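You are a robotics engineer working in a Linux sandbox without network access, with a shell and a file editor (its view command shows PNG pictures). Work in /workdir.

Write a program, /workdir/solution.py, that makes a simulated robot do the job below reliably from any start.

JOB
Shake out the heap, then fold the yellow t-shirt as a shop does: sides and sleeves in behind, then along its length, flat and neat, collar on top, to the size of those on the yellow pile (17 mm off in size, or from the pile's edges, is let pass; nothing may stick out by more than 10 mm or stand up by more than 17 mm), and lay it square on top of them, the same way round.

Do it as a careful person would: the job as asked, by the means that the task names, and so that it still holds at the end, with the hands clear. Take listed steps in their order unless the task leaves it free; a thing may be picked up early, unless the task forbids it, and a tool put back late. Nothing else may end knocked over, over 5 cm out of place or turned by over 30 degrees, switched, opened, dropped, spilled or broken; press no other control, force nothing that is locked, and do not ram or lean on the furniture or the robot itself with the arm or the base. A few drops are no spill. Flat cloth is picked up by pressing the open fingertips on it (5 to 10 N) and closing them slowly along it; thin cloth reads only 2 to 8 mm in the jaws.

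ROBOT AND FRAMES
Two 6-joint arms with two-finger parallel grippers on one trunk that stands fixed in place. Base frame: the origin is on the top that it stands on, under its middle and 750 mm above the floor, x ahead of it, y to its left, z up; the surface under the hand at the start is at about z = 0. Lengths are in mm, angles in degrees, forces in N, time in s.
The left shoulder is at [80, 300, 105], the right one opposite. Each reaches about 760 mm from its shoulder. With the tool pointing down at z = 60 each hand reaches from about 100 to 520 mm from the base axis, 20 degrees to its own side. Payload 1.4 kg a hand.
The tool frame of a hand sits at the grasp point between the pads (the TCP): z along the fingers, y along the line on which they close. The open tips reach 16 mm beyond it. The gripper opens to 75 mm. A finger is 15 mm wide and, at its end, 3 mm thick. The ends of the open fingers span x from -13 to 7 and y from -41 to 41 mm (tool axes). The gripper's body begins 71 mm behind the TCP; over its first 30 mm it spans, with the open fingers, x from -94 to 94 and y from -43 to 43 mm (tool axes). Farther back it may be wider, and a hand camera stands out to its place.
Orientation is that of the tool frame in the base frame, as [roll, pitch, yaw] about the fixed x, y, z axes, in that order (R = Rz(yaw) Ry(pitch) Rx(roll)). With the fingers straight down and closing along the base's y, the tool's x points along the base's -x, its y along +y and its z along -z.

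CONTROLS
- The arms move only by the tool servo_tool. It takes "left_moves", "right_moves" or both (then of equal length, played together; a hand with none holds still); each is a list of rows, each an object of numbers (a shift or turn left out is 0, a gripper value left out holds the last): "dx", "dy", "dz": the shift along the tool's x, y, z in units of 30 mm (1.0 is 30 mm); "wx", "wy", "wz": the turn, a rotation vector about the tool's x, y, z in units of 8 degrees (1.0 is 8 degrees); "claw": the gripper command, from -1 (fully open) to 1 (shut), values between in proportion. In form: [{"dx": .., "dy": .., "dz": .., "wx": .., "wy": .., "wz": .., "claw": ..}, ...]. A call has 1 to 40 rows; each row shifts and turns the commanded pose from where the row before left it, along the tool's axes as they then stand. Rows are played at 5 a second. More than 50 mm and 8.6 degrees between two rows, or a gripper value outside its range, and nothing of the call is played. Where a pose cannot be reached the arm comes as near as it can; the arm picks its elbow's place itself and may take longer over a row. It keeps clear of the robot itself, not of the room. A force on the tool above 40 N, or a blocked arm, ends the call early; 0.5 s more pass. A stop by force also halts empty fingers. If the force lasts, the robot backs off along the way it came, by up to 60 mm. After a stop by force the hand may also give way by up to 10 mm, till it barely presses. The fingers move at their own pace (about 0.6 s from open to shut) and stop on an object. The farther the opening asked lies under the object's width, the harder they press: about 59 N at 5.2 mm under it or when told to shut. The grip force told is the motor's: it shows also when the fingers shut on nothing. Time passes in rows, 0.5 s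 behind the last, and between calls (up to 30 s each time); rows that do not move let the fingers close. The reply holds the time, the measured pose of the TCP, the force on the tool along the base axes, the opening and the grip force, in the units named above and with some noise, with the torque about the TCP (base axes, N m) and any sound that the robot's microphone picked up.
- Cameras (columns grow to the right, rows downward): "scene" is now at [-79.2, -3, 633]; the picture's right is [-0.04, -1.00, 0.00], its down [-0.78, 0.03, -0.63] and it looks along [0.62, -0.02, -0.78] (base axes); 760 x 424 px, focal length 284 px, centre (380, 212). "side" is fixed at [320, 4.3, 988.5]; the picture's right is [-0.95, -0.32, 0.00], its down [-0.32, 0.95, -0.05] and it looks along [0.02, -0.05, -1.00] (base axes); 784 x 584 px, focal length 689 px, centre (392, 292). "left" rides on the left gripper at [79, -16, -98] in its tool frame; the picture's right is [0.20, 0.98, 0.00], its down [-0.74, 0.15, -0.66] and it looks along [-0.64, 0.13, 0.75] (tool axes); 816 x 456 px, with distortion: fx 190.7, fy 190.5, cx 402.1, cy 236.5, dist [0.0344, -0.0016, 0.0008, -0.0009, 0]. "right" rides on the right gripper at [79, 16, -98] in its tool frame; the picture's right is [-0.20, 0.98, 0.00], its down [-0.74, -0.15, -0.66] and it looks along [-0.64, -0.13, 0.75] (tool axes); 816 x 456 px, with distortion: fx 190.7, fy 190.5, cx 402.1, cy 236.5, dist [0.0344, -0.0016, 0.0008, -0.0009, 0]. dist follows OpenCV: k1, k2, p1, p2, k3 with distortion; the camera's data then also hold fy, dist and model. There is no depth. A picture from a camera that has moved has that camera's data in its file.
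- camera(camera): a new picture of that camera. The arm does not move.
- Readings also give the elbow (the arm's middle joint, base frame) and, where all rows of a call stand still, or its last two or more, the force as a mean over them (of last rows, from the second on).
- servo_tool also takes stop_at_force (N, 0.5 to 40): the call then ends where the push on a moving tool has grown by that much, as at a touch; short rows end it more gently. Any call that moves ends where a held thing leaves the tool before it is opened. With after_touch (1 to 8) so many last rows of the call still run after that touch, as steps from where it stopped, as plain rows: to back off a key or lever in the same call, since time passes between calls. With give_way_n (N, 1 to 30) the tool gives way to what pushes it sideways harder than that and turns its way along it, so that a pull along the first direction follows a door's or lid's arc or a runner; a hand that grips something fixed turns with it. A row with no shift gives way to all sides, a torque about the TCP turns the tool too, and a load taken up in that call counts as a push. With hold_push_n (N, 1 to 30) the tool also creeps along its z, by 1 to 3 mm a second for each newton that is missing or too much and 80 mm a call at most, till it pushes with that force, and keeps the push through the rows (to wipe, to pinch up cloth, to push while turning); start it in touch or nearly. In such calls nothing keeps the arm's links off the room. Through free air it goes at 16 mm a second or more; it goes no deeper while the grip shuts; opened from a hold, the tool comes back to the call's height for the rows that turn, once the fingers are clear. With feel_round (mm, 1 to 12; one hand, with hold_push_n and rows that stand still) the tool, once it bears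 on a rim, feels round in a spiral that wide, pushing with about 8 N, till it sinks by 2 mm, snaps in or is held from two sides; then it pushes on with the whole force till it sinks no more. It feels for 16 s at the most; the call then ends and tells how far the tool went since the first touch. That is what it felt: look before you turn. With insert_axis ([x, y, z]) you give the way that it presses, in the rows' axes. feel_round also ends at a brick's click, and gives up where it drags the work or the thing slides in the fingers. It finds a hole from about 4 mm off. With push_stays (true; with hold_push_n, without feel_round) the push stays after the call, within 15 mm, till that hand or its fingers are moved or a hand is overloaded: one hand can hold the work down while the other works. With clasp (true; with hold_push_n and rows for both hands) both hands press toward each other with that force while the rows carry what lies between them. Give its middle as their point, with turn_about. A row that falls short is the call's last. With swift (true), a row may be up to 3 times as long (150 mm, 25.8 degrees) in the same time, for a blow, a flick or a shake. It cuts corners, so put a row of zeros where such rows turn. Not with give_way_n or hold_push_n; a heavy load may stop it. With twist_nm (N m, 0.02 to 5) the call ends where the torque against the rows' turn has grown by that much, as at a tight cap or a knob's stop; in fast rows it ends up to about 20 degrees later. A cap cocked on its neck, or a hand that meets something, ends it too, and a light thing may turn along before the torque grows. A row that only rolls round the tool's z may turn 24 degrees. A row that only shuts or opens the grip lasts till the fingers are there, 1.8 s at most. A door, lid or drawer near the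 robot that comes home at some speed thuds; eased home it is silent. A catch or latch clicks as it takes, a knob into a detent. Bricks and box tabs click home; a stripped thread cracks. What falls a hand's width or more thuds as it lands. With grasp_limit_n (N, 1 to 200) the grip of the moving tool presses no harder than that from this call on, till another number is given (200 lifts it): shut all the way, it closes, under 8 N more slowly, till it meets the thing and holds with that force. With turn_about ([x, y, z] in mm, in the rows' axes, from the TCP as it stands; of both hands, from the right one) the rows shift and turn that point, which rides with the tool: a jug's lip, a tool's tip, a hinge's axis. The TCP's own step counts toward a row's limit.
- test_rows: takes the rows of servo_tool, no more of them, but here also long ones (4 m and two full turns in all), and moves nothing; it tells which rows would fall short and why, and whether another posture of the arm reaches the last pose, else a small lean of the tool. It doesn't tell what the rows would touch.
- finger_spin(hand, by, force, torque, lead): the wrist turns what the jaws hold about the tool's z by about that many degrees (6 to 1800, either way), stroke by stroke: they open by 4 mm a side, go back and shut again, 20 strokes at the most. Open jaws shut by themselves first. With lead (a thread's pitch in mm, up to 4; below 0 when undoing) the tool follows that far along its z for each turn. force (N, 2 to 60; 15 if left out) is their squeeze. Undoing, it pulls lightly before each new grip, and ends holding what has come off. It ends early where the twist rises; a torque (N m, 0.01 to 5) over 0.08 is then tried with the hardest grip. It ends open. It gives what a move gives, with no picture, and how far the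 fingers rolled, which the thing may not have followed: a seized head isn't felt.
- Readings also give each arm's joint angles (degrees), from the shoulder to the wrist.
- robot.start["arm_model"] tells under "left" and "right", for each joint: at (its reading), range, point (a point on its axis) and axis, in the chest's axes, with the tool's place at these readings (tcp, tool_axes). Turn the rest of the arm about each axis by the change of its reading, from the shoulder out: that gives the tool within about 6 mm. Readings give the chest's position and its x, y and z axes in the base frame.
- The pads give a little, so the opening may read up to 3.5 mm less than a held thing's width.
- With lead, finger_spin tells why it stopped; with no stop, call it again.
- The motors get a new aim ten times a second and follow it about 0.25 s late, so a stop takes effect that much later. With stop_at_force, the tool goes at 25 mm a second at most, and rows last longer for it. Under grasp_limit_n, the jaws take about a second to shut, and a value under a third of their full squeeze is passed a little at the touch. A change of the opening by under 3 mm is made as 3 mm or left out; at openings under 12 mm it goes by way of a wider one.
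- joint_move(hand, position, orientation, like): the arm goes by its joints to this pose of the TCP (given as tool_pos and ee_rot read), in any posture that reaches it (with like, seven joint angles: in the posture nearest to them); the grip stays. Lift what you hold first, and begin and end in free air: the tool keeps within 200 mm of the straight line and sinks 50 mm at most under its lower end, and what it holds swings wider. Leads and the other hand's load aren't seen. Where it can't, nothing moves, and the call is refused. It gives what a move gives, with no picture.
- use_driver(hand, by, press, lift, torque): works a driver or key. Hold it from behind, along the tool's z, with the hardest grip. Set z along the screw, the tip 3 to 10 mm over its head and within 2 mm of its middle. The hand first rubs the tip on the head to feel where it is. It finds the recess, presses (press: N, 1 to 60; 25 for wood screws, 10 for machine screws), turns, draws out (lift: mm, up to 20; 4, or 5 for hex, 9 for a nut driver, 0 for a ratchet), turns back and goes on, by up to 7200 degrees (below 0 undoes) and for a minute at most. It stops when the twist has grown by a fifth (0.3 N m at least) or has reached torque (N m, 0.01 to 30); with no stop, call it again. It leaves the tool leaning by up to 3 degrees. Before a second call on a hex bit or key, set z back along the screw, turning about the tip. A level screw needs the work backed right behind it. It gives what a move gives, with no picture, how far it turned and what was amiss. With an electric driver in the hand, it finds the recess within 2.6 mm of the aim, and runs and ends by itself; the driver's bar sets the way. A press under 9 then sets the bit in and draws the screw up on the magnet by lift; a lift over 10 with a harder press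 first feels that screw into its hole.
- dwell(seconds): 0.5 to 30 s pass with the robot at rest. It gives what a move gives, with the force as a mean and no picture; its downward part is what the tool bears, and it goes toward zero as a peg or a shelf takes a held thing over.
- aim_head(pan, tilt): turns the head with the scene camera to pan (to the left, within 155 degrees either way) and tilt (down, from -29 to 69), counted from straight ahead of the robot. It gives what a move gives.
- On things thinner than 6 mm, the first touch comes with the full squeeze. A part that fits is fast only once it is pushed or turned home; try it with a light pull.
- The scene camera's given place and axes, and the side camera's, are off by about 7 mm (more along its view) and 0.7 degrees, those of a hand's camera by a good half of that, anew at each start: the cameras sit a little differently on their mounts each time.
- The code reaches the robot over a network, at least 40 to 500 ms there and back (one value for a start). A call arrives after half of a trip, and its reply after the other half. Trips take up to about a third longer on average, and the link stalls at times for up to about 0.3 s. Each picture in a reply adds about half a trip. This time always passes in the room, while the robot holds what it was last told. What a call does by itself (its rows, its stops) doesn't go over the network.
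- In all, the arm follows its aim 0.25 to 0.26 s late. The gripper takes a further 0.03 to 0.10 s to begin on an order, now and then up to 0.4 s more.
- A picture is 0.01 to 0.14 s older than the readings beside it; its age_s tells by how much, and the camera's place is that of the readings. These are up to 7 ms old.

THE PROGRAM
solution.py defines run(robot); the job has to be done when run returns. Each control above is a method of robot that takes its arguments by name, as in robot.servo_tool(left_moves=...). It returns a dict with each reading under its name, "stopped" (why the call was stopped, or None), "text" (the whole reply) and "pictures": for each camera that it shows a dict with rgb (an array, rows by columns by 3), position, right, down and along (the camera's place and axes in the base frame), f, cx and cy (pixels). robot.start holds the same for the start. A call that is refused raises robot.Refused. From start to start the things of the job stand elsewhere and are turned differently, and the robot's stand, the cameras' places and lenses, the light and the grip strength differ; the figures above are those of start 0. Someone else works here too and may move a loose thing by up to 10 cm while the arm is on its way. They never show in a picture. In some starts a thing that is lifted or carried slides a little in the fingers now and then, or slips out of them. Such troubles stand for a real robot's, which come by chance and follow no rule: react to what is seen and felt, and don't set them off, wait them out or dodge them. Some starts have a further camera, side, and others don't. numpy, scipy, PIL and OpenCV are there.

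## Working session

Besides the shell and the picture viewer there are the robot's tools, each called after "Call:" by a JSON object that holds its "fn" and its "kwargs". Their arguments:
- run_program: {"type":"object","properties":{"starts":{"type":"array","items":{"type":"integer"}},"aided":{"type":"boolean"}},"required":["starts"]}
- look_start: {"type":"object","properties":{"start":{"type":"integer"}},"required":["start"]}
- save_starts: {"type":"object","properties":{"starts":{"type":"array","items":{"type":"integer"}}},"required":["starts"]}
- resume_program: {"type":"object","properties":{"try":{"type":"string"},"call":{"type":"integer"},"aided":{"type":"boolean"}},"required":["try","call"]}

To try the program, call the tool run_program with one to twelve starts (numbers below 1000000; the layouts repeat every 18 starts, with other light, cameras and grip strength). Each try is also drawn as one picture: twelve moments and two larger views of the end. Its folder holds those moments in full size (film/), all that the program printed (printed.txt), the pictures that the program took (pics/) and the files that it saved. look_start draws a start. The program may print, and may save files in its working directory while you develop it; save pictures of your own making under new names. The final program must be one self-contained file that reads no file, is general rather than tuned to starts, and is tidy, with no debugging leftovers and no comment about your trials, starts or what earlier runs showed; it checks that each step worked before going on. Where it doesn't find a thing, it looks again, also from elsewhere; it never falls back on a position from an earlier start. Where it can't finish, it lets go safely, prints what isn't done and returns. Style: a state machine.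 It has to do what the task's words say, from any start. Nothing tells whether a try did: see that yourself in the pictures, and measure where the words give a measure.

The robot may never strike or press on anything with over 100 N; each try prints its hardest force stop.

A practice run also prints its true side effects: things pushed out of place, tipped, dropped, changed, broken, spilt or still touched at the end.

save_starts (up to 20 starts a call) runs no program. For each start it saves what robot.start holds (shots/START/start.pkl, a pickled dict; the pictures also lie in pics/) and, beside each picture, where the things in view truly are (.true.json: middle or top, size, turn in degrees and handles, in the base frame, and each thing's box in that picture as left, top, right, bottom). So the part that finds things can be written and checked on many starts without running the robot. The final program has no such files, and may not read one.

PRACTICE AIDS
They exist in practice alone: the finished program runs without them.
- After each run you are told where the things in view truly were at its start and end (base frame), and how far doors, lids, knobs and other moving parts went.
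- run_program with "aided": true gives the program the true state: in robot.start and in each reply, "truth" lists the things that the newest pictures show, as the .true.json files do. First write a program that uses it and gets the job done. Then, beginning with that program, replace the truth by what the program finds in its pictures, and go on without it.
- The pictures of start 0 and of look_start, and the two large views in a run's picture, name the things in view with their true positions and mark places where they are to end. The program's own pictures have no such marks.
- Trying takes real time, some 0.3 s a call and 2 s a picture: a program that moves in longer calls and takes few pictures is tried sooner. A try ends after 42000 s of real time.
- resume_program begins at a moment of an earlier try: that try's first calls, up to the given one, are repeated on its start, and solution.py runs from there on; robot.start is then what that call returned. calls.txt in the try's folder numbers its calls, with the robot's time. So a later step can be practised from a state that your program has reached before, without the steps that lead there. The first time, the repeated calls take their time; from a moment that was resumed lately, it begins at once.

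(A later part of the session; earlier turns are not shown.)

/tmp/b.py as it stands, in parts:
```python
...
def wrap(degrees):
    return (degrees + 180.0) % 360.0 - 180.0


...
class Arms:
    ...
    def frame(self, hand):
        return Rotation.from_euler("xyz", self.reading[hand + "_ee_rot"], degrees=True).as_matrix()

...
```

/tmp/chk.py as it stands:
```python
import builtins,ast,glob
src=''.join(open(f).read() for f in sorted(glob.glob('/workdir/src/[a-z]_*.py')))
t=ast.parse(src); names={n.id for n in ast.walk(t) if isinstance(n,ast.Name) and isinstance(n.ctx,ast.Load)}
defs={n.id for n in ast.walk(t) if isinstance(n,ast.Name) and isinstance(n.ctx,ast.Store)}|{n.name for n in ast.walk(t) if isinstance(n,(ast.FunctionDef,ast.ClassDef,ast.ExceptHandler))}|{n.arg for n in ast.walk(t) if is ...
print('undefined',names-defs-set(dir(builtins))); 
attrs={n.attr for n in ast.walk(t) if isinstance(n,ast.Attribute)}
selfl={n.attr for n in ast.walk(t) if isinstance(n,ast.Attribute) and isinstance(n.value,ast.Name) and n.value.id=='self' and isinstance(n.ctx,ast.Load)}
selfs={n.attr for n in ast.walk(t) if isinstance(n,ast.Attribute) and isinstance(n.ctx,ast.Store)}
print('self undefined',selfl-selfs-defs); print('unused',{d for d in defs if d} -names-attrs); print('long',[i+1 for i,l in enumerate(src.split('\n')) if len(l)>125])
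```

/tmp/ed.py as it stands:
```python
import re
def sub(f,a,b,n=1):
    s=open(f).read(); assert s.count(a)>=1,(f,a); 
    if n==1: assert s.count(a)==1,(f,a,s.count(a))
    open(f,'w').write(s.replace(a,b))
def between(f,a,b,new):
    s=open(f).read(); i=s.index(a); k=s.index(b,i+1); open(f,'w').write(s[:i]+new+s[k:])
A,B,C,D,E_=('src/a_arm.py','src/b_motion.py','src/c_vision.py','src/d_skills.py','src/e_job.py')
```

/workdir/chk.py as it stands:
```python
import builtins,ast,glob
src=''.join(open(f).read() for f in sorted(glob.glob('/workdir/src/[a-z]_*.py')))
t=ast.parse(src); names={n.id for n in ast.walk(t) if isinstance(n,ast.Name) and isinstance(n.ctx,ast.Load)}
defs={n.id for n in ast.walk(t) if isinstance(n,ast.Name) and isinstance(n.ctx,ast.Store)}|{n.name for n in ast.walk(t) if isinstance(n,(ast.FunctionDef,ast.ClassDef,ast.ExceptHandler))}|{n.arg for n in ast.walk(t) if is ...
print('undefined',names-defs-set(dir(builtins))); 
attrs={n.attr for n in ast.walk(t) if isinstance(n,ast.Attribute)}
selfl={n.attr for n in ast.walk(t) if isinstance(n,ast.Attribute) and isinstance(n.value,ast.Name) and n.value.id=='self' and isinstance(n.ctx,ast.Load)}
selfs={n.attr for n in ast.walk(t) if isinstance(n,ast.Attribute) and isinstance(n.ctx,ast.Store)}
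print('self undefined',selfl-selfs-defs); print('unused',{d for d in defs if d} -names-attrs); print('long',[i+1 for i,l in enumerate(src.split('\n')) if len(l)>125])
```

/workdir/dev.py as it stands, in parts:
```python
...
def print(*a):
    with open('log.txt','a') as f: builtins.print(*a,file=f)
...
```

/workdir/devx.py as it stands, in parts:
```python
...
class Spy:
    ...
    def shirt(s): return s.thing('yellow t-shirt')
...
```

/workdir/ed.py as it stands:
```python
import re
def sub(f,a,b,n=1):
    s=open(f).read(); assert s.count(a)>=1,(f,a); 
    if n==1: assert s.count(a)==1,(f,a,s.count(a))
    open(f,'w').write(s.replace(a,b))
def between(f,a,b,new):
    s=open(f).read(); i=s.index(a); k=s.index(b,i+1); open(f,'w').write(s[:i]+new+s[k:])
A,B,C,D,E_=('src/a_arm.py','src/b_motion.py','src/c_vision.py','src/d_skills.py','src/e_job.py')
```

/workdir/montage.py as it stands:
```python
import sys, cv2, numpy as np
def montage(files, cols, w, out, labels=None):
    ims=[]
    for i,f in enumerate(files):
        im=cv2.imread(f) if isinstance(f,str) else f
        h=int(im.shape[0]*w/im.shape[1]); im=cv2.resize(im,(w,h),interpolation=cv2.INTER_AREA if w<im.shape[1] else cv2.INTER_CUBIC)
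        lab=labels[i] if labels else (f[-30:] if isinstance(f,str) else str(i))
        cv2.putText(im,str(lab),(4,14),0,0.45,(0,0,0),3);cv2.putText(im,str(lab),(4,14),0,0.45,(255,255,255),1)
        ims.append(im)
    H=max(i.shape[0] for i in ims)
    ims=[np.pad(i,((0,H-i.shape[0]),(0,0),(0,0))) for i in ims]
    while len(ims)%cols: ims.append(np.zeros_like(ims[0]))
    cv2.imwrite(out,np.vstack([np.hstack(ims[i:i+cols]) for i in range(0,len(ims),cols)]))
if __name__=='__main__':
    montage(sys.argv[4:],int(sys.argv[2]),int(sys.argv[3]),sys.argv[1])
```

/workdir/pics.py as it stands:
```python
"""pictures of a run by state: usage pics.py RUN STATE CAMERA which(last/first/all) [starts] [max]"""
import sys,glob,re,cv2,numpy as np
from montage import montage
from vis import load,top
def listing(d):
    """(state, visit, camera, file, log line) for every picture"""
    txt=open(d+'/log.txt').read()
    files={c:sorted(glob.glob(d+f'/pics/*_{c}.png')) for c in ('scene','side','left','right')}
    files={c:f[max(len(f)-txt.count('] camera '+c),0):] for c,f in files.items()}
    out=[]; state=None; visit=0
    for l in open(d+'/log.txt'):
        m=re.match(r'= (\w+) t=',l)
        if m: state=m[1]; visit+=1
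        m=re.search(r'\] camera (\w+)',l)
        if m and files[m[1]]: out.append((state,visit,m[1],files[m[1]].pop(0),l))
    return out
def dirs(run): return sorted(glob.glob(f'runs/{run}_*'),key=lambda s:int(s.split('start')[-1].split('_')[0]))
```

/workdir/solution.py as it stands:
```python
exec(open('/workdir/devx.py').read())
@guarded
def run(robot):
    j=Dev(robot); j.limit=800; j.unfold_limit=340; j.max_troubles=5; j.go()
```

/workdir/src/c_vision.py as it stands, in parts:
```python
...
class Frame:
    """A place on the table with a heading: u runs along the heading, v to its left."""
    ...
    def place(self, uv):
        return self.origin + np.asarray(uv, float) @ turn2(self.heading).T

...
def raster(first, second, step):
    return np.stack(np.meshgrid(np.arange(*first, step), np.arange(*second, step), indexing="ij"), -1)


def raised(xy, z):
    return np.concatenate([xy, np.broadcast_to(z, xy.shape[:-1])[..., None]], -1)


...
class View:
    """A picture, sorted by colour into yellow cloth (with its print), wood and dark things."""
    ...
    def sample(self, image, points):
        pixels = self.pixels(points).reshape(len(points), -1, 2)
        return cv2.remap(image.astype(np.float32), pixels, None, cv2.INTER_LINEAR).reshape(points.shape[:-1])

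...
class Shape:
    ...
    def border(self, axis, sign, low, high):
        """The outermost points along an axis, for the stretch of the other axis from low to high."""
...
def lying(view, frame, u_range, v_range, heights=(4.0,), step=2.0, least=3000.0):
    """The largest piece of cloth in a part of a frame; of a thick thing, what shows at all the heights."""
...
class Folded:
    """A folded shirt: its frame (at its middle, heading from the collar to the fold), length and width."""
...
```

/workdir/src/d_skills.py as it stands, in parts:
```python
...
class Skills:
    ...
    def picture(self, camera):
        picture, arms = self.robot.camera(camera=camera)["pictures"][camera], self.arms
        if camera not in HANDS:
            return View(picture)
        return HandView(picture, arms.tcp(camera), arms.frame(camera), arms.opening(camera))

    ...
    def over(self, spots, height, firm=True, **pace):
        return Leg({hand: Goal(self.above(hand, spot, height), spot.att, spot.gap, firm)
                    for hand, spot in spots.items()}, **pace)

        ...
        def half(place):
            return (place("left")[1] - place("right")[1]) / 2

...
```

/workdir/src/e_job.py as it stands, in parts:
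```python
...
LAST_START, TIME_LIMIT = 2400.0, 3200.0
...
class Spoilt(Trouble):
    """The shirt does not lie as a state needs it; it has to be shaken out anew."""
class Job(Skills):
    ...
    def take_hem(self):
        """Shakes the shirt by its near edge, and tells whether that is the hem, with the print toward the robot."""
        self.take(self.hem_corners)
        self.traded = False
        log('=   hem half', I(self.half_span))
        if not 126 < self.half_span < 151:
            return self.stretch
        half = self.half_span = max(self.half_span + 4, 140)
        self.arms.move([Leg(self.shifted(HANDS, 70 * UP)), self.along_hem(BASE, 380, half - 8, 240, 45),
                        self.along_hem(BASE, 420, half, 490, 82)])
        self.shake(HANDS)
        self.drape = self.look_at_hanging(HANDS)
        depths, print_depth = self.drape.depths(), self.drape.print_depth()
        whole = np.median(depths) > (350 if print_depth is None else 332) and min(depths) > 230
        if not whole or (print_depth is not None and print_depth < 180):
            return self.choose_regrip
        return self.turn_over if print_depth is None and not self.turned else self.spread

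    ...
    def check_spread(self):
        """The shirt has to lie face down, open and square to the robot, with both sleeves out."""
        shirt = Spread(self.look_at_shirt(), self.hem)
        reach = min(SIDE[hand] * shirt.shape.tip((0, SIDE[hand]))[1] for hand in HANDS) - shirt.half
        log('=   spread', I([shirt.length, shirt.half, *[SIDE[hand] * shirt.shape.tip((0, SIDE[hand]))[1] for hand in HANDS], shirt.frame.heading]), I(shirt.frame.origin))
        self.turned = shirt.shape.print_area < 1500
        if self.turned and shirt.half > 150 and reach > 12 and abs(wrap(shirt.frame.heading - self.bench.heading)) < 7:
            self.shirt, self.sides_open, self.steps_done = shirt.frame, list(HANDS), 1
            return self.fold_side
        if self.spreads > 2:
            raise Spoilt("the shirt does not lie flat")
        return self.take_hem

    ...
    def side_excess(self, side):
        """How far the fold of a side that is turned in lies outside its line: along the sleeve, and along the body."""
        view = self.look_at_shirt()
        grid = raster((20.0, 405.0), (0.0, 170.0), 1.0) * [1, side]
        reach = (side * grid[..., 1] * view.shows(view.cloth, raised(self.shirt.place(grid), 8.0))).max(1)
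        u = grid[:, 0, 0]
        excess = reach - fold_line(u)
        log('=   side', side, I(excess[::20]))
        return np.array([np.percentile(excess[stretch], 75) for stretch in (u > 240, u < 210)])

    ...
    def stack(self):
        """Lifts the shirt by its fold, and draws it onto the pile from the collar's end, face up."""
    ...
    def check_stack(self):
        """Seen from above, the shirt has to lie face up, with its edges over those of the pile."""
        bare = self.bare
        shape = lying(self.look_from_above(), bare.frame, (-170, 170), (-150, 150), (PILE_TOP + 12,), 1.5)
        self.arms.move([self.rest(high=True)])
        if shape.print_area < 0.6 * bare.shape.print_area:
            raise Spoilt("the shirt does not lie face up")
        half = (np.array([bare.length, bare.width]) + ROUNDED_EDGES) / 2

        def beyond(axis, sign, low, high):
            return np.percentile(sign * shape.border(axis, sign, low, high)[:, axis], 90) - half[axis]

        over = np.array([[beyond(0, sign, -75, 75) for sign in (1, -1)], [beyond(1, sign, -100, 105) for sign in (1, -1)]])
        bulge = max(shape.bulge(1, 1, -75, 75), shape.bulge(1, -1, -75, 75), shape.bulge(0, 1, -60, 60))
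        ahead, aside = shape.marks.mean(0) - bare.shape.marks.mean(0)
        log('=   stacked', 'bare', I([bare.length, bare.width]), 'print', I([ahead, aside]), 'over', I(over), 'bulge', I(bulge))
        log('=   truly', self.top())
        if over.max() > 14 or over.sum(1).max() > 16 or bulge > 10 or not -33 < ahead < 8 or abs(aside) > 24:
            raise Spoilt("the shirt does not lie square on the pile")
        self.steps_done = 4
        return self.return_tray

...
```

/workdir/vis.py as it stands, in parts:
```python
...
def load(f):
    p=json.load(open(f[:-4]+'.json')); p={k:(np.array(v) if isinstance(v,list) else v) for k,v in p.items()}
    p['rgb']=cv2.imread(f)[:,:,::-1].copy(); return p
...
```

View /workdir/v/a.png

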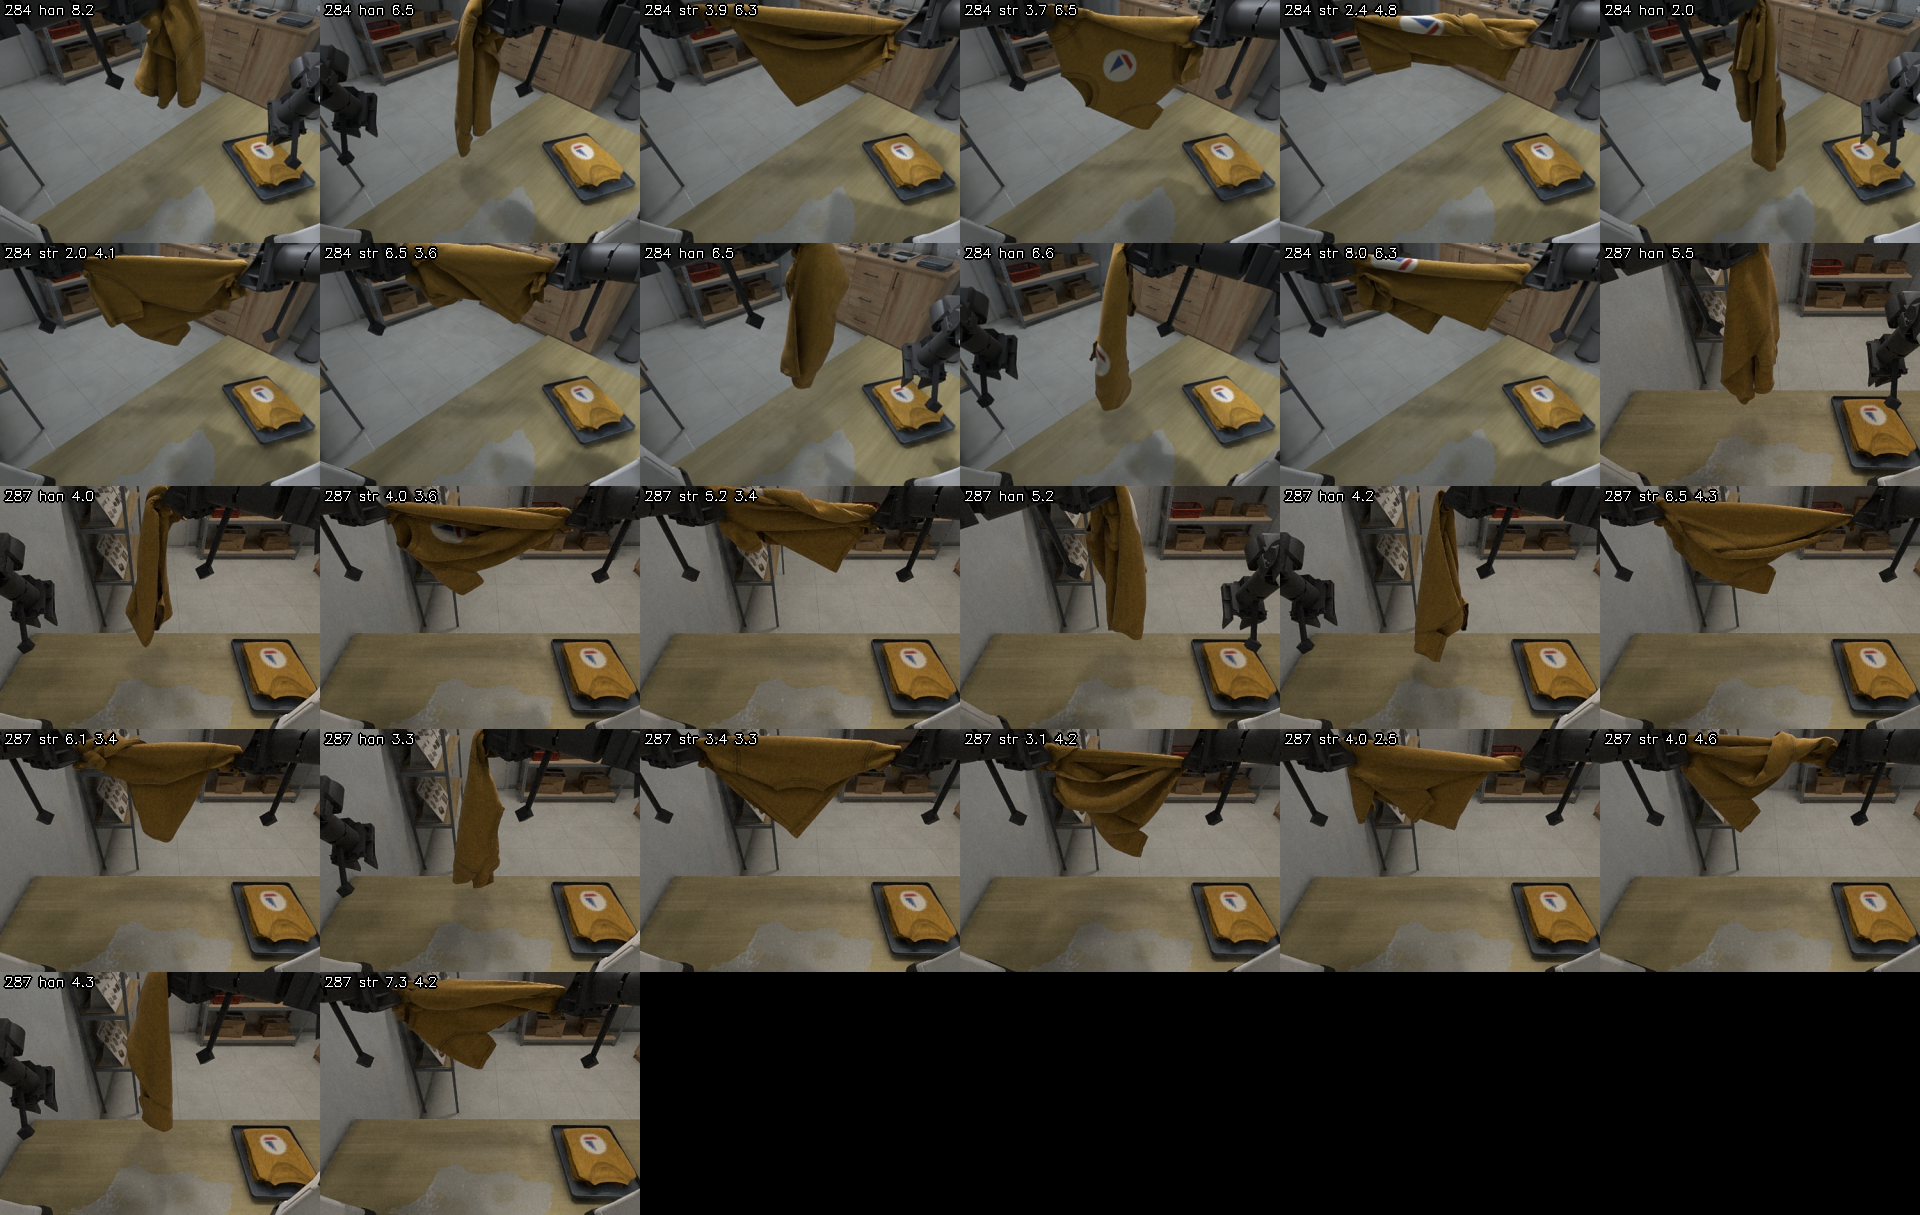

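```bash
cd /workdir; cp -r src /tmp/src_bak_073; cat > /tmp/e2.py <<'E'
exec(open('/workdir/ed.py').read())
sub(E_,"(u > 240, u < 210)","(u > 240, u < 170)")
sub(E_,"if not 126 < self.half_span < 151","if not 116 < self.half_span < 151")
sub(E_,'''        if self.turned and shirt.half > 150 and reach > 12 and abs(wrap(shirt.frame.heading - self.bench.heading)) < 7:
''','''        if self.turned and shirt.half < 148:
            raise Spoilt("the shirt lies in pleats")
        if self.turned and reach > 12 and abs(wrap(shirt.frame.heading - self.bench.heading)) < 7:
''')
sub(E_,"over.max() > 14 or over.sum(1).max() > 16 or bulge > 10 or not -33 < ahead < 8 or abs(aside) > 24","over.max() > 15 or over.sum(1).max() > 21 or bulge > 10 or not -33 < ahead < 12 or abs(aside) > 24")
E
python /tmp/e2.py; cat build.py; python build.py; python chk.py; python - <<'E'
import re
s=open('/workdir/solution.py').read()
print(len(s.split('\n')), 'lines; longest', max(map(len,s.split('\n'))))
print([l for l in s.split('\n') if re.search(r'\blog\(|self\.side\(|\bI\(|self\.top\(|open\(',l)])
print([l for l in s.split('\n') if l.strip().startswith('#')])
E
python -c "
import importlib.util,sys
sp=importlib.util.spec_from_file_location('s','/workdir/solution.py'); m=importlib.util.module_from_spec(sp); sp.loader.exec_module(m); print(m.run)"; tail -48 solution.py
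```

```text
"""builds the self-contained program: build.py [target]"""
import glob,re,sys
src=''.join(open(f).read() for f in sorted(glob.glob('/workdir/src/[a-z]_*.py')))
src=''.join(l for l in src.splitlines(True) if not re.match(r"\s*(log\(|self\.side\(\))",l))
src=src.replace('state = self.step(state)','state = state()')
src=src[:src.index('\n    def step(self, state):')]+'\n\ndef run(robot):\n    Job(robot).run()\n'
compile(src,'solution.py','exec')
open(sys.argv[1] if len(sys.argv)>1 else '/workdir/solution.py','w').write(src)
print(len(src.splitlines()),'lines; longest',max(map(len,src.splitlines())))
1646 lines; longest 124
undefined {'I', 'log'}
self undefined set()
unused {'Job', 'run', '_'}
long [1081, 1333, 1412, 1480, 1595]
1647 lines; longest 124
['        warmth, redness = np.log(rgb[..., 0] / rgb[..., 2]), np.log(rgb[..., 0] / rgb[..., 1])']
['# ------------------------------------------------------------------ geometry', '# ------------------------------------------------------------------ the arms', "# Balls (x, y, z, radius) that cover the gripper and its camera, in the left tool's frame.", '# Radii of the balls on the wrist, its motor, the forearm from its end to its heel, the elbow and the upper arm.', '# ------------------------------------------------------------------ moving', '# ------------------------------------------------------------------ seeing', '# Half of the length and of the width.', '# ------------------------------------------------------------------ skills', '# The least openings that fingers read when they are shut on cloth.', "        # What a hand's readings have to be more than the true place, sideways and upward.", '    # Looking', '    # Handling cloth', '    # The tray', '# ------------------------------------------------------------------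 the job', '# Where the hands aim on the pile, since the shirt hangs askew from them.', "# Ways to take a corner of the hem, the best first: how far from the hem, the play of the hand's heading, its swing.", "# Ways to take the hem of the strip: the hands' twist toward each other, and their forward swing.", '    # Shaking out', '    # Folding', '    # Stacking', '    # Starting over', '    # Running']
<function run at 0x7f437fdecea0>
            place, heights = self.pile.origin, (PILE_TOP + 12, PILE_TOP + 2)
        hand = "left" if place[1] > -60 else "right"
        self.grab(hand, place, heights)
        self.arms.move([Leg({hand: self.arms.goal(hand, at(place, 300))})])
        self.let_go()
        return self.park_tray

    # Running

    def recover(self, state, trouble, failures):
        """The state to go on from after a trouble."""
        print(f"{state.__name__}: {trouble}")
        shaking = state in (self.hang, self.stretch, self.trade, self.lay_lower_edge, self.turn_over, self.take_hem,
                            self.spread)
        holding = self.holding_hands()
        if shaking and state != self.hang and len(holding) == 1 and not isinstance(trouble, Spoilt):
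            self.holder = holding[0]
            return self.untwist
        self.let_go()
        if shaking and not isinstance(trouble, Spoilt):
            return self.park_tray
        if failures % 3 and state not in (self.fold_length, self.stack) and not isinstance(trouble, Spoilt):
            return self.take_hem if state == self.fold_side else state
        if state in (self.survey, self.return_tray):
            return None
        self.steps_done = 0
        if self.pile is None or self.arms.reading["t"] > LAST_START:
            return self.return_tray
        on_tray = state in (self.park_tray, self.fetch_tray, self.sight_pile, self.stack, self.flatten_stack,
                            self.check_stack)
        return self.clear_pile if on_tray else self.park_tray

    def run(self):
        state, troubles = self.survey, []
        while state is not None and len(troubles) < MOST_TROUBLES and self.arms.reading["t"] < TIME_LIMIT:
            try:
                state = state()
            except (Trouble, self.robot.Refused) as trouble:
                troubles.append(state)
                state = self.recover(state, trouble, troubles.count(state))
        if state is not None:
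            self.let_go()
        undone = STEPS[self.steps_done:] + ("putting the tray back",) * (self.home is not None)
        print("not done: " + ", ".join(undone) if undone else "done: the shirt lies folded on the pile")


def run(robot):
    Job(robot).run()
```

```bash
cd /workdir; python - <<'E'
exec(open('/workdir/ed.py').read())
sub(E_,'if self.pile is None or self.arms.reading["t"] > LAST_START:','if self.pile is None or failures > 5 or self.arms.reading["t"] > LAST_START:')
E
python build.py; cp solution.py /tmp/solution_v1.py
```

```text
1646 lines; longest 124
```

Call:
{"fn": "run_program", "kwargs": {"starts": [300,301,302,303,304,305,309,310,312,315,316,317]}}

```text
start 300: the program ran to its end; ended at 2520 s after 1249 calls; force stops 0; side effects: none; picture: runs/074_start300/film.png
truly, at the start (base frame, mm): yellow t-shirt middle [409.0, 231.0, 33.0], its own corners (two of the hem, then the upper outer ends) [[415.0, 255.0, 1.0], [429.0, 205.0, 2.0], [477.0, 169.0, 1.0], [344.0, 253.0, 1.0]], the middle of its top edge [423.0, 208.0, 69.0], 18% lying open; folded yellow t-shirt middle [370.0, -207.0, 35.0], turned 85.0 degrees; folded yellow t-shirt middle [369.0, -198.0, 14.0], turned 84.0 degrees; stock tray middle [370.0, -204.0, 11.0], turned 85.0 degrees
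truly, at the end (base frame, mm): yellow t-shirt middle [382.0, -201.0, 58.0], its own corners (two of the hem, then the upper outer ends) [[319.0, -213.0, 47.0], [328.0, -126.0, 47.0], [345.0, -208.0, 52.0], [312.0, -213.0, 52.0]], the middle of its top edge [256.0, -159.0, 46.0], 31% lying open; folded yellow t-shirt middle [371.0, -205.0, 35.0], turned 83.0 degrees; folded yellow t-shirt middle [370.0, -193.0, 14.0], turned 82.0 degrees; stock tray middle [371.0, -199.0, 11.0], turned 83.0 degrees
check_stack: the shirt does not lie square on the pile
choose_regrip: the shirt does not come open
choose_regrip: the shirt does not come open
choose_regrip: the shirt does not come open
check_stack: the shirt does not lie square on the pile
not done: shaking the heap out, folding the sides in, folding the shirt along its length, laying it square on the pile

start 301: the program ran to its end; ended at 3210 s after 1492 calls; force stops 3, the hardest at 50 N; side effects: rs tray was pushed out of place; picture: runs/074_start301/film.png
truly, at the start (base frame, mm): yellow t-shirt middle [319.0, -73.0, 33.0], its own corners (two of the hem, then the upper outer ends) [[336.0, -55.0, 1.0], [323.0, -105.0, 2.0], [345.0, -160.0, 1.0], [274.0, -20.0, 1.0]], the middle of its top edge [319.0, -99.0, 69.0], 18% lying open; folded yellow t-shirt middle [309.0, -438.0, 35.0], turned 102.0 degrees; folded yellow t-shirt middle [305.0, -438.0, 14.0], turned 100.0 degrees; stock tray middle [308.0, -435.0, 11.0], turned 101.0 degrees
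truly, at the end (base frame, mm): yellow t-shirt middle [417.0, -249.0, 58.0], its own corners (two of the hem, then the upper outer ends) [[357.0, -293.0, 65.0], [325.0, -179.0, 49.0], [397.0, -292.0, 68.0], [396.0, -200.0, 61.0]], the middle of its top edge [294.0, -258.0, 47.0], 28% lying open; folded yellow t-shirt middle [406.0, -251.0, 35.0], turned 87.0 degrees; folded yellow t-shirt middle [404.0, -242.0, 14.0], turned 86.0 degrees; stock tray middle [402.0, -239.0, 11.0], turned 89.0 degrees
check_stack: the shirt does not lie square on the pile
check_stack: the shirt does not lie square on the pile
fold_side: a move was stopped
check_stack: the shirt does not lie square on the pile
stack: a move was stopped
not done: putting the tray back

start 302: the program ran to its end; ended at 488 s after 221 calls; force stops 0; side effects: none; picture: runs/074_start302/film.png
truly, at the start (base frame, mm): yellow t-shirt middle [216.0, 92.0, 33.0], its own corners (two of the hem, then the upper outer ends) [[210.0, 117.0, 1.0], [246.0, 79.0, 2.0], [305.0, 69.0, 1.0], [148.0, 82.0, 1.0]], the middle of its top edge [239.0, 78.0, 69.0], 18% lying open; folded yellow t-shirt middle [516.0, -195.0, 35.0], turned 126.0 degrees; folded yellow t-shirt middle [508.0, -186.0, 14.0], turned 125.0 degrees; stock tray middle [514.0, -193.0, 11.0], turned 126.0 degrees
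truly, at the end (base frame, mm): yellow t-shirt middle [537.0, -188.0, 57.0], its own corners (two of the hem, then the upper outer ends) [[511.0, -290.0, 49.0], [434.0, -217.0, 53.0], [557.0, -110.0, 57.0], [506.0, -219.0, 60.0]], the middle of its top edge [436.0, -260.0, 49.0], 28% lying open
done: the shirt lies folded on the pile

start 303: the program ran to its end; ended at 2388 s after 1194 calls; force stops 0; side effects: rs tray was pushed out of place; picture: runs/074_start303/film.png
truly, at the start (base frame, mm): yellow t-shirt middle [335.0, 71.0, 33.0], its own corners (two of the hem, then the upper outer ends) [[356.0, 85.0, 1.0], [331.0, 39.0, 2.0], [340.0, -20.0, 1.0], [303.0, 132.0, 1.0]], the middle of its top edge [328.0, 45.0, 69.0], 18% lying open; folded yellow t-shirt middle [286.0, -261.0, 35.0], turned 74.0 degrees; folded yellow t-shirt middle [287.0, -254.0, 14.0], turned 72.0 degrees; stock tray middle [286.0, -258.0, 11.0], turned 73.0 degrees
truly, at the end (base frame, mm): yellow t-shirt middle [406.0, -254.0, 59.0], its own corners (two of the hem, then the upper outer ends) [[330.0, -288.0, 63.0], [300.0, -178.0, 50.0], [356.0, -282.0, 72.0], [371.0, -302.0, 64.0]], the middle of its top edge [296.0, -258.0, 48.0], 27% lying open; folded yellow t-shirt middle [396.0, -258.0, 35.0], turned 89.0 degrees; folded yellow t-shirt middle [395.0, -253.0, 14.0], turned 88.0 degrees; stock tray middle [396.0, -254.0, 11.0], turned 89.0 degrees
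check_stack: the shirt does not lie square on the pile
check_stack: the shirt does not lie square on the pile
hang: the shirt does not come open
take_hem: the fingers hold too little
return_tray: the fingers do not get down round the tray's rim
return_tray: the fingers do not get down round the tray's rim
return_tray: the fingers do not get down round the tray's rim
not done: putting the tray back

start 304: the program ran to its end; ended at 1546 s after 732 calls; force stops 0; side effects: none; picture: runs/074_start304/film.png
truly, at the start (base frame, mm): yellow t-shirt middle [390.0, -102.0, 33.0], its own corners (two of the hem, then the upper outer ends) [[402.0, -80.0, 1.0], [402.0, -132.0, 2.0], [437.0, -180.0, 1.0], [334.0, -62.0, 1.0]], the middle of its top edge [397.0, -128.0, 69.0], 18% lying open; folded yellow t-shirt middle [321.0, -454.0, 35.0], turned 114.0 degrees; folded yellow t-shirt middle [318.0, -448.0, 14.0], turned 112.0 degrees; stock tray middle [320.0, -451.0, 11.0], turned 113.0 degrees
truly, at the end (base frame, mm): yellow t-shirt middle [336.0, -448.0, 57.0], its own corners (two of the hem, then the upper outer ends) [[279.0, -523.0, 53.0], [235.0, -453.0, 53.0], [271.0, -437.0, 55.0], [326.0, -536.0, 57.0]], the middle of its top edge [228.0, -498.0, 46.0], 29% lying open; folded yellow t-shirt middle [326.0, -441.0, 35.0], turned 114.0 degrees; folded yellow t-shirt middle [325.0, -439.0, 14.0], turned 112.0 degrees; stock tray middle [321.0, -437.0, 11.0], turned 115.0 degrees
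check_stack: the shirt does not lie square on the pile
check_stack: the shirt does not lie square on the pile
done: the shirt lies folded on the pile

start 305: the program ran to its end; ended at 622 s after 300 calls; force stops 0; side effects: none; picture: runs/074_start305/film.png
truly, at the start (base frame, mm): yellow t-shirt middle [327.0, 85.0, 33.0], its own corners (two of the hem, then the upper outer ends) [[347.0, 100.0, 1.0], [326.0, 52.0, 2.0], [338.0, -6.0, 1.0], [292.0, 144.0, 1.0]], the middle of its top edge [323.0, 59.0, 69.0], 18% lying open; folded yellow t-shirt middle [299.0, -328.0, 35.0], turned 115.0 degrees; folded yellow t-shirt middle [296.0, -321.0, 14.0], turned 113.0 degrees; stock tray middle [298.0, -325.0, 11.0], turned 114.0 degrees
truly, at the end (base frame, mm): yellow t-shirt middle [308.0, -314.0, 57.0], its own corners (two of the hem, then the upper outer ends) [[260.0, -401.0, 59.0], [193.0, -314.0, 51.0], [243.0, -331.0, 52.0], [244.0, -301.0, 54.0]], the middle of its top edge [219.0, -387.0, 46.0], 29% lying open; folded yellow t-shirt middle [308.0, -316.0, 35.0], turned 121.0 degrees; folded yellow t-shirt middle [306.0, -309.0, 14.0], turned 120.0 degrees; stock tray middle [301.0, -310.0, 11.0], turned 121.0 degrees
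done: the shirt lies folded on the pile

start 309: the program ran to its end; ended at 932 s after 460 calls; force stops 0; side effects: none; picture: runs/074_start309/film.png
truly, at the start (base frame, mm): yellow t-shirt middle [360.0, 333.0, 33.0], its own corners (two of the hem, then the upper outer ends) [[378.0, 351.0, 1.0], [363.0, 301.0, 2.0], [384.0, 245.0, 1.0], [317.0, 387.0, 1.0]], the middle of its top edge [359.0, 307.0, 69.0], 18% lying open; folded yellow t-shirt middle [322.0, 1.0, 35.0], turned 86.0 degrees; folded yellow t-shirt middle [322.0, 10.0, 14.0], turned 84.0 degrees; stock tray middle [323.0, 4.0, 11.0], turned 85.0 degrees
truly, at the end (base frame, mm): yellow t-shirt middle [335.0, -13.0, 57.0], its own corners (two of the hem, then the upper outer ends) [[241.0, -56.0, 54.0], [234.0, 62.0, 55.0], [330.0, -36.0, 62.0], [274.0, -69.0, 60.0]], the middle of its top edge [221.0, -3.0, 47.0], 28% lying open
check_folded: the folded shirt is not neat or not of the pile's size
done: the shirt lies folded on the pile

start 310: the program ran to its end; ended at 606 s after 306 calls; force stops 0; side effects: none; picture: runs/074_start310/film.png
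truly, at the start (base frame, mm): yellow t-shirt middle [324.0, 96.0, 33.0], its own corners (two of the hem, then the upper outer ends) [[340.0, 116.0, 1.0], [331.0, 64.0, 2.0], [358.0, 11.0, 1.0], [275.0, 145.0, 1.0]], the middle of its top edge [326.0, 70.0, 69.0], 18% lying open; folded yellow t-shirt middle [344.0, -266.0, 35.0], turned 119.0 degrees; folded yellow t-shirt middle [341.0, -258.0, 14.0], turned 117.0 degrees; stock tray middle [343.0, -263.0, 11.0], turned 118.0 degrees
truly, at the end (base frame, mm): yellow t-shirt middle [363.0, -262.0, 57.0], its own corners (two of the hem, then the upper outer ends) [[289.0, -341.0, 51.0], [255.0, -271.0, 51.0], [305.0, -273.0, 67.0], [307.0, -258.0, 56.0]], the middle of its top edge [269.0, -318.0, 47.0], 28% lying open; folded yellow t-shirt middle [355.0, -264.0, 35.0], turned 117.0 degrees; folded yellow t-shirt middle [352.0, -256.0, 14.0], turned 116.0 degrees; stock tray middle [352.0, -262.0, 11.0], turned 116.0 degrees
done: the shirt lies folded on the pile

start 312: the program ran to its end; ended at 508 s after 228 calls; force stops 0; side effects: none; picture: runs/074_start312/film.png
truly, at the start (base frame, mm): yellow t-shirt middle [304.0, 33.0, 33.0], its own corners (two of the hem, then the upper outer ends) [[326.0, 45.0, 1.0], [298.0, 1.0, 2.0], [304.0, -58.0, 1.0], [277.0, 96.0, 1.0]], the middle of its top edge [296.0, 8.0, 69.0], 18% lying open; folded yellow t-shirt middle [347.0, -409.0, 35.0], turned 109.0 degrees; folded yellow t-shirt middle [343.0, -406.0, 14.0], turned 107.0 degrees; stock tray middle [346.0, -406.0, 11.0], turned 108.0 degrees
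truly, at the end (base frame, mm): yellow t-shirt middle [363.0, -395.0, 58.0], its own corners (two of the hem, then the upper outer ends) [[289.0, -458.0, 50.0], [261.0, -386.0, 51.0], [335.0, -388.0, 65.0], [342.0, -390.0, 50.0]], the middle of its top edge [254.0, -436.0, 47.0], 28% lying open; folded yellow t-shirt middle [356.0, -403.0, 35.0], turned 106.0 degrees; folded yellow t-shirt middle [352.0, -401.0, 14.0], turned 105.0 degrees; stock tray middle [354.0, -398.0, 11.0], turned 106.0 degrees
done: the shirt lies folded on the pile

start 315: the program ran to its end; ended at 691 s after 383 calls; force stops 0; side effects: none; picture: runs/074_start315/film.png
truly, at the start (base frame, mm): yellow t-shirt middle [366.0, -91.0, 33.0], its own corners (two of the hem, then the upper outer ends) [[386.0, -76.0, 1.0], [365.0, -124.0, 2.0], [380.0, -182.0, 1.0], [329.0, -33.0, 1.0]], the middle of its top edge [362.0, -118.0, 69.0], 18% lying open; folded yellow t-shirt middle [294.0, -420.0, 35.0], turned 78.0 degrees; folded yellow t-shirt middle [295.0, -410.0, 14.0], turned 76.0 degrees; stock tray middle [294.0, -417.0, 11.0], turned 77.0 degrees
truly, at the end (base frame, mm): yellow t-shirt middle [304.0, -436.0, 61.0], its own corners (two of the hem, then the upper outer ends) [[221.0, -489.0, 48.0], [225.0, -355.0, 57.0], [245.0, -392.0, 52.0], [258.0, -425.0, 53.0]], the middle of its top edge [186.0, -444.0, 41.0], 25% lying open; folded yellow t-shirt middle [309.0, -414.0, 35.0], turned 80.0 degrees; folded yellow t-shirt middle [309.0, -379.0, 14.0], turned 81.0 degrees; stock tray middle [308.0, -407.0, 11.0], turned 79.0 degrees
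check_spread: the shirt lies in pleats
done: the shirt lies folded on the pile

start 316: the program ran to its end; ended at 489 s after 246 calls; force stops 0; side effects: none; picture: runs/074_start316/film.png
truly, at the start (base frame, mm): yellow t-shirt middle [346.0, 422.0, 33.0], its own corners (two of the hem, then the upper outer ends) [[352.0, 446.0, 1.0], [364.0, 396.0, 2.0], [410.0, 357.0, 1.0], [282.0, 447.0, 1.0]], the middle of its top edge [358.0, 399.0, 69.0], 18% lying open; folded yellow t-shirt middle [351.0, -31.0, 35.0], turned 71.0 degrees; folded yellow t-shirt middle [353.0, -27.0, 14.0], turned 69.0 degrees; stock tray middle [352.0, -28.0, 11.0], turned 70.0 degrees
truly, at the end (base frame, mm): yellow t-shirt middle [350.0, -34.0, 56.0], its own corners (two of the hem, then the upper outer ends) [[250.0, -53.0, 52.0], [277.0, 68.0, 48.0], [325.0, 13.0, 66.0], [305.0, -22.0, 55.0]], the middle of its top edge [242.0, -1.0, 46.0], 29% lying open; folded yellow t-shirt middle [350.0, -37.0, 35.0], turned 72.0 degrees
done: the shirt lies folded on the pile

start 317: the program ran to its end; ended at 1118 s after 533 calls; force stops 0; side effects: none; picture: runs/074_start317/film.png
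truly, at the start (base frame, mm): yellow t-shirt middle [364.0, 56.0, 33.0], its own corners (two of the hem, then the upper outer ends) [[382.0, 74.0, 1.0], [367.0, 24.0, 2.0], [389.0, -32.0, 1.0], [320.0, 110.0, 1.0]], the middle of its top edge [364.0, 30.0, 69.0], 18% lying open; folded yellow t-shirt middle [317.0, -203.0, 35.0], turned 65.0 degrees; folded yellow t-shirt middle [320.0, -203.0, 14.0], turned 64.0 degrees; stock tray middle [318.0, -201.0, 11.0], turned 65.0 degrees
truly, at the end (base frame, mm): yellow t-shirt middle [325.0, -206.0, 58.0], its own corners (two of the hem, then the upper outer ends) [[252.0, -187.0, 55.0], [250.0, -126.0, 55.0], [290.0, -215.0, 63.0], [237.0, -215.0, 66.0]], the middle of its top edge [227.0, -134.0, 47.0], 29% lying open; folded yellow t-shirt middle [323.0, -205.0, 35.0], turned 66.0 degrees; folded yellow t-shirt middle [325.0, -204.0, 14.0], turned 65.0 degrees; stock tray middle [324.0, -201.0, 11.0], turned 66.0 degrees
take_hem: the hem does not lie open
fold_side: a move ended short of its goal
take_hem: the hem does not lie open
done: the shirt lies folded on the pile
```

```bash
cd /workdir; cat > /tmp/cs3.py <<'E'
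import sys; sys.path.insert(0,'/workdir')
from pics import *
import json
exec(open('/workdir/solution.py').read())
I=lambda v:np.round(v).astype(int).tolist()
ims=[];lab=[]
for d in dirs(sys.argv[1]):
    n=d[-3:]; fs=sorted(glob.glob(d+'/pics/*_right.png'),key=lambda f:int(f.split('/')[-1].split('_')[0]))
    fs=[f for f in fs if json.load(open(f[:-3]+'json'))['position'][2]>360]
    num=lambda f:int(f.split('/')[-1].split('_')[0])
    k=0
    while k+1<len(fs):
        if num(fs[k+1])-num(fs[k])>45: k+=1; continue
        vb,v=View(load(fs[k])),View(load(fs[k+1])); tag=num(fs[k+1]); k+=2
        try:
            bare=Folded(vb,Frame(vb.position,0),(PILE_TOP-13,)); fr=bare.frame
            shape=lying(v,fr,(-170,170),(-150,150),(PILE_TOP+12,),1.5); half=(np.array([bare.length,bare.width])+ROUNDED_EDGES)/2
            beyond=lambda axis,sign,low,high: np.percentile(sign*shape.border(axis,sign,low,high)[:,axis],90)-half[axis]
            over=np.array([[beyond(0,s,-75,75) for s in (1,-1)],[beyond(1,s,-100,105) for s in (1,-1)]])
            bulge=max(shape.bulge(1,1,-75,75),shape.bulge(1,-1,-75,75),shape.bulge(0,1,-60,60)); a,b=shape.marks.mean(0)-bare.shape.marks.mean(0)
            bad=over.max()>15 or over.sum(1).max()>21 or bulge>10 or not -33<a<12 or abs(b)>24
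            print(n,tag,'bare',I([bare.length,bare.width]),'over',I(over),'bulge',I(bulge),'print',I([a,b]),'REJ' if bad else 'ok')
        except Exception as e: print(n,tag,e); continue
        g=raster((-150,165),(-135,135),0.7)[::-1,::-1]
        px=lambda uv:(int((135-uv[1])/.7),int((165-uv[0])/.7))
        P=raised(fr.place(g),PILE_TOP+12); im=np.clip(np.stack([v.sample(v.picture['rgb'][...,c],P) for c in (2,1,0)],-1)*1.25,0,255).astype(np.uint8).copy()
        cv2.rectangle(im,px((114.5,94.5)),px((-114.5,-94.5)),(255,255,255),1)
        ims.append(im); lab.append(f"{n} {tag} {'REJ' if bad else 'ok'}")
montage(ims,7,280,'v/a.png',lab)
E
python /tmp/cs3.py 074; ls runs/074_start315/pics | tail -12; ls runs/074_start315/film
```

```text
300 207 bare [220, 178] over [[3, 1], [5, 16]] bulge 5 print [-10, 7] REJ
300 1258 bare [220, 177] over [[7, 11], [16, 9]] bulge 4 print [-16, 5] REJ
301 207 bare [221, 178] over [[8, 0], [17, 5]] bulge 2 print [-17, 1] REJ
301 444 bare [223, 178] over [[-6, 5], [2, 22]] bulge 4 print [-15, -5] REJ
301 856 bare [221, 178] over [[8, -1], [16, 11]] bulge 4 print [-7, 2] REJ
301 1520 bare [221, 179] over [[4, 2], [5, 5]] bulge 5 print [-7, -13] ok
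302 232 bare [216, 177] over [[5, 1], [-5, 10]] bulge 4 print [-18, 6] ok
303 194 bare [221, 179] over [[8, -4], [-6, 15]] bulge 4 print [-15, -3] REJ
303 431 bare [221, 179] over [[-5, 0], [20, 10]] bulge 7 print [-21, 9] REJ
303 1173 bare [221, 179] over [[5, -3], [12, 0]] bulge 5 print [-15, 0] ok
304 212 bare [227, 182] over [[-5, -1], [11, 14]] bulge 5 print [-22, 11] REJ
304 490 bare [228, 184] over [[8, 10], [8, 16]] bulge 4 print [-12, -17] REJ
304 741 bare [227, 184] over [[4, 2], [-4, 10]] bulge 5 print [-20, -3] ok
305 311 bare [226, 182] over [[-3, 1], [2, 9]] bulge 5 print [-19, -11] ok
309 472 bare [229, 186] over [[-3, 2], [7, 4]] bulge 5 print [-26, 2] ok
310 317 bare [220, 177] over [[4, -4], [-2, 10]] bulge 4 print [-12, -2] ok
312 239 bare [223, 179] over [[3, 2], [5, 7]] bulge 5 print [-21, 6] ok
315 375 bare [215, 193] over [[2, 6], [2, 4]] bulge 7 print [-30, 20] ok
316 260 bare [227, 184] over [[-8, 5], [8, 8]] bulge 3 print [-24, 3] ok
317 546 bare [229, 186] over [[-8, 1], [12, 4]] bulge 3 print [-21, 13] ok
380_scene.json
380_scene.png
382_right.json
382_right.png
394_scene.json
394_scene.png
396_right.json
396_right.png
398_right.json
398_right.png
406_scene.json
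406_scene.png
00_0s.png
01_57s.png
02_148s.png
03_237s.png
04_333s.png
05_389s.png
06_450s.png
07_513s.png
08_555s.png
09_586s.png
10_658s.png
11_691s.png
```

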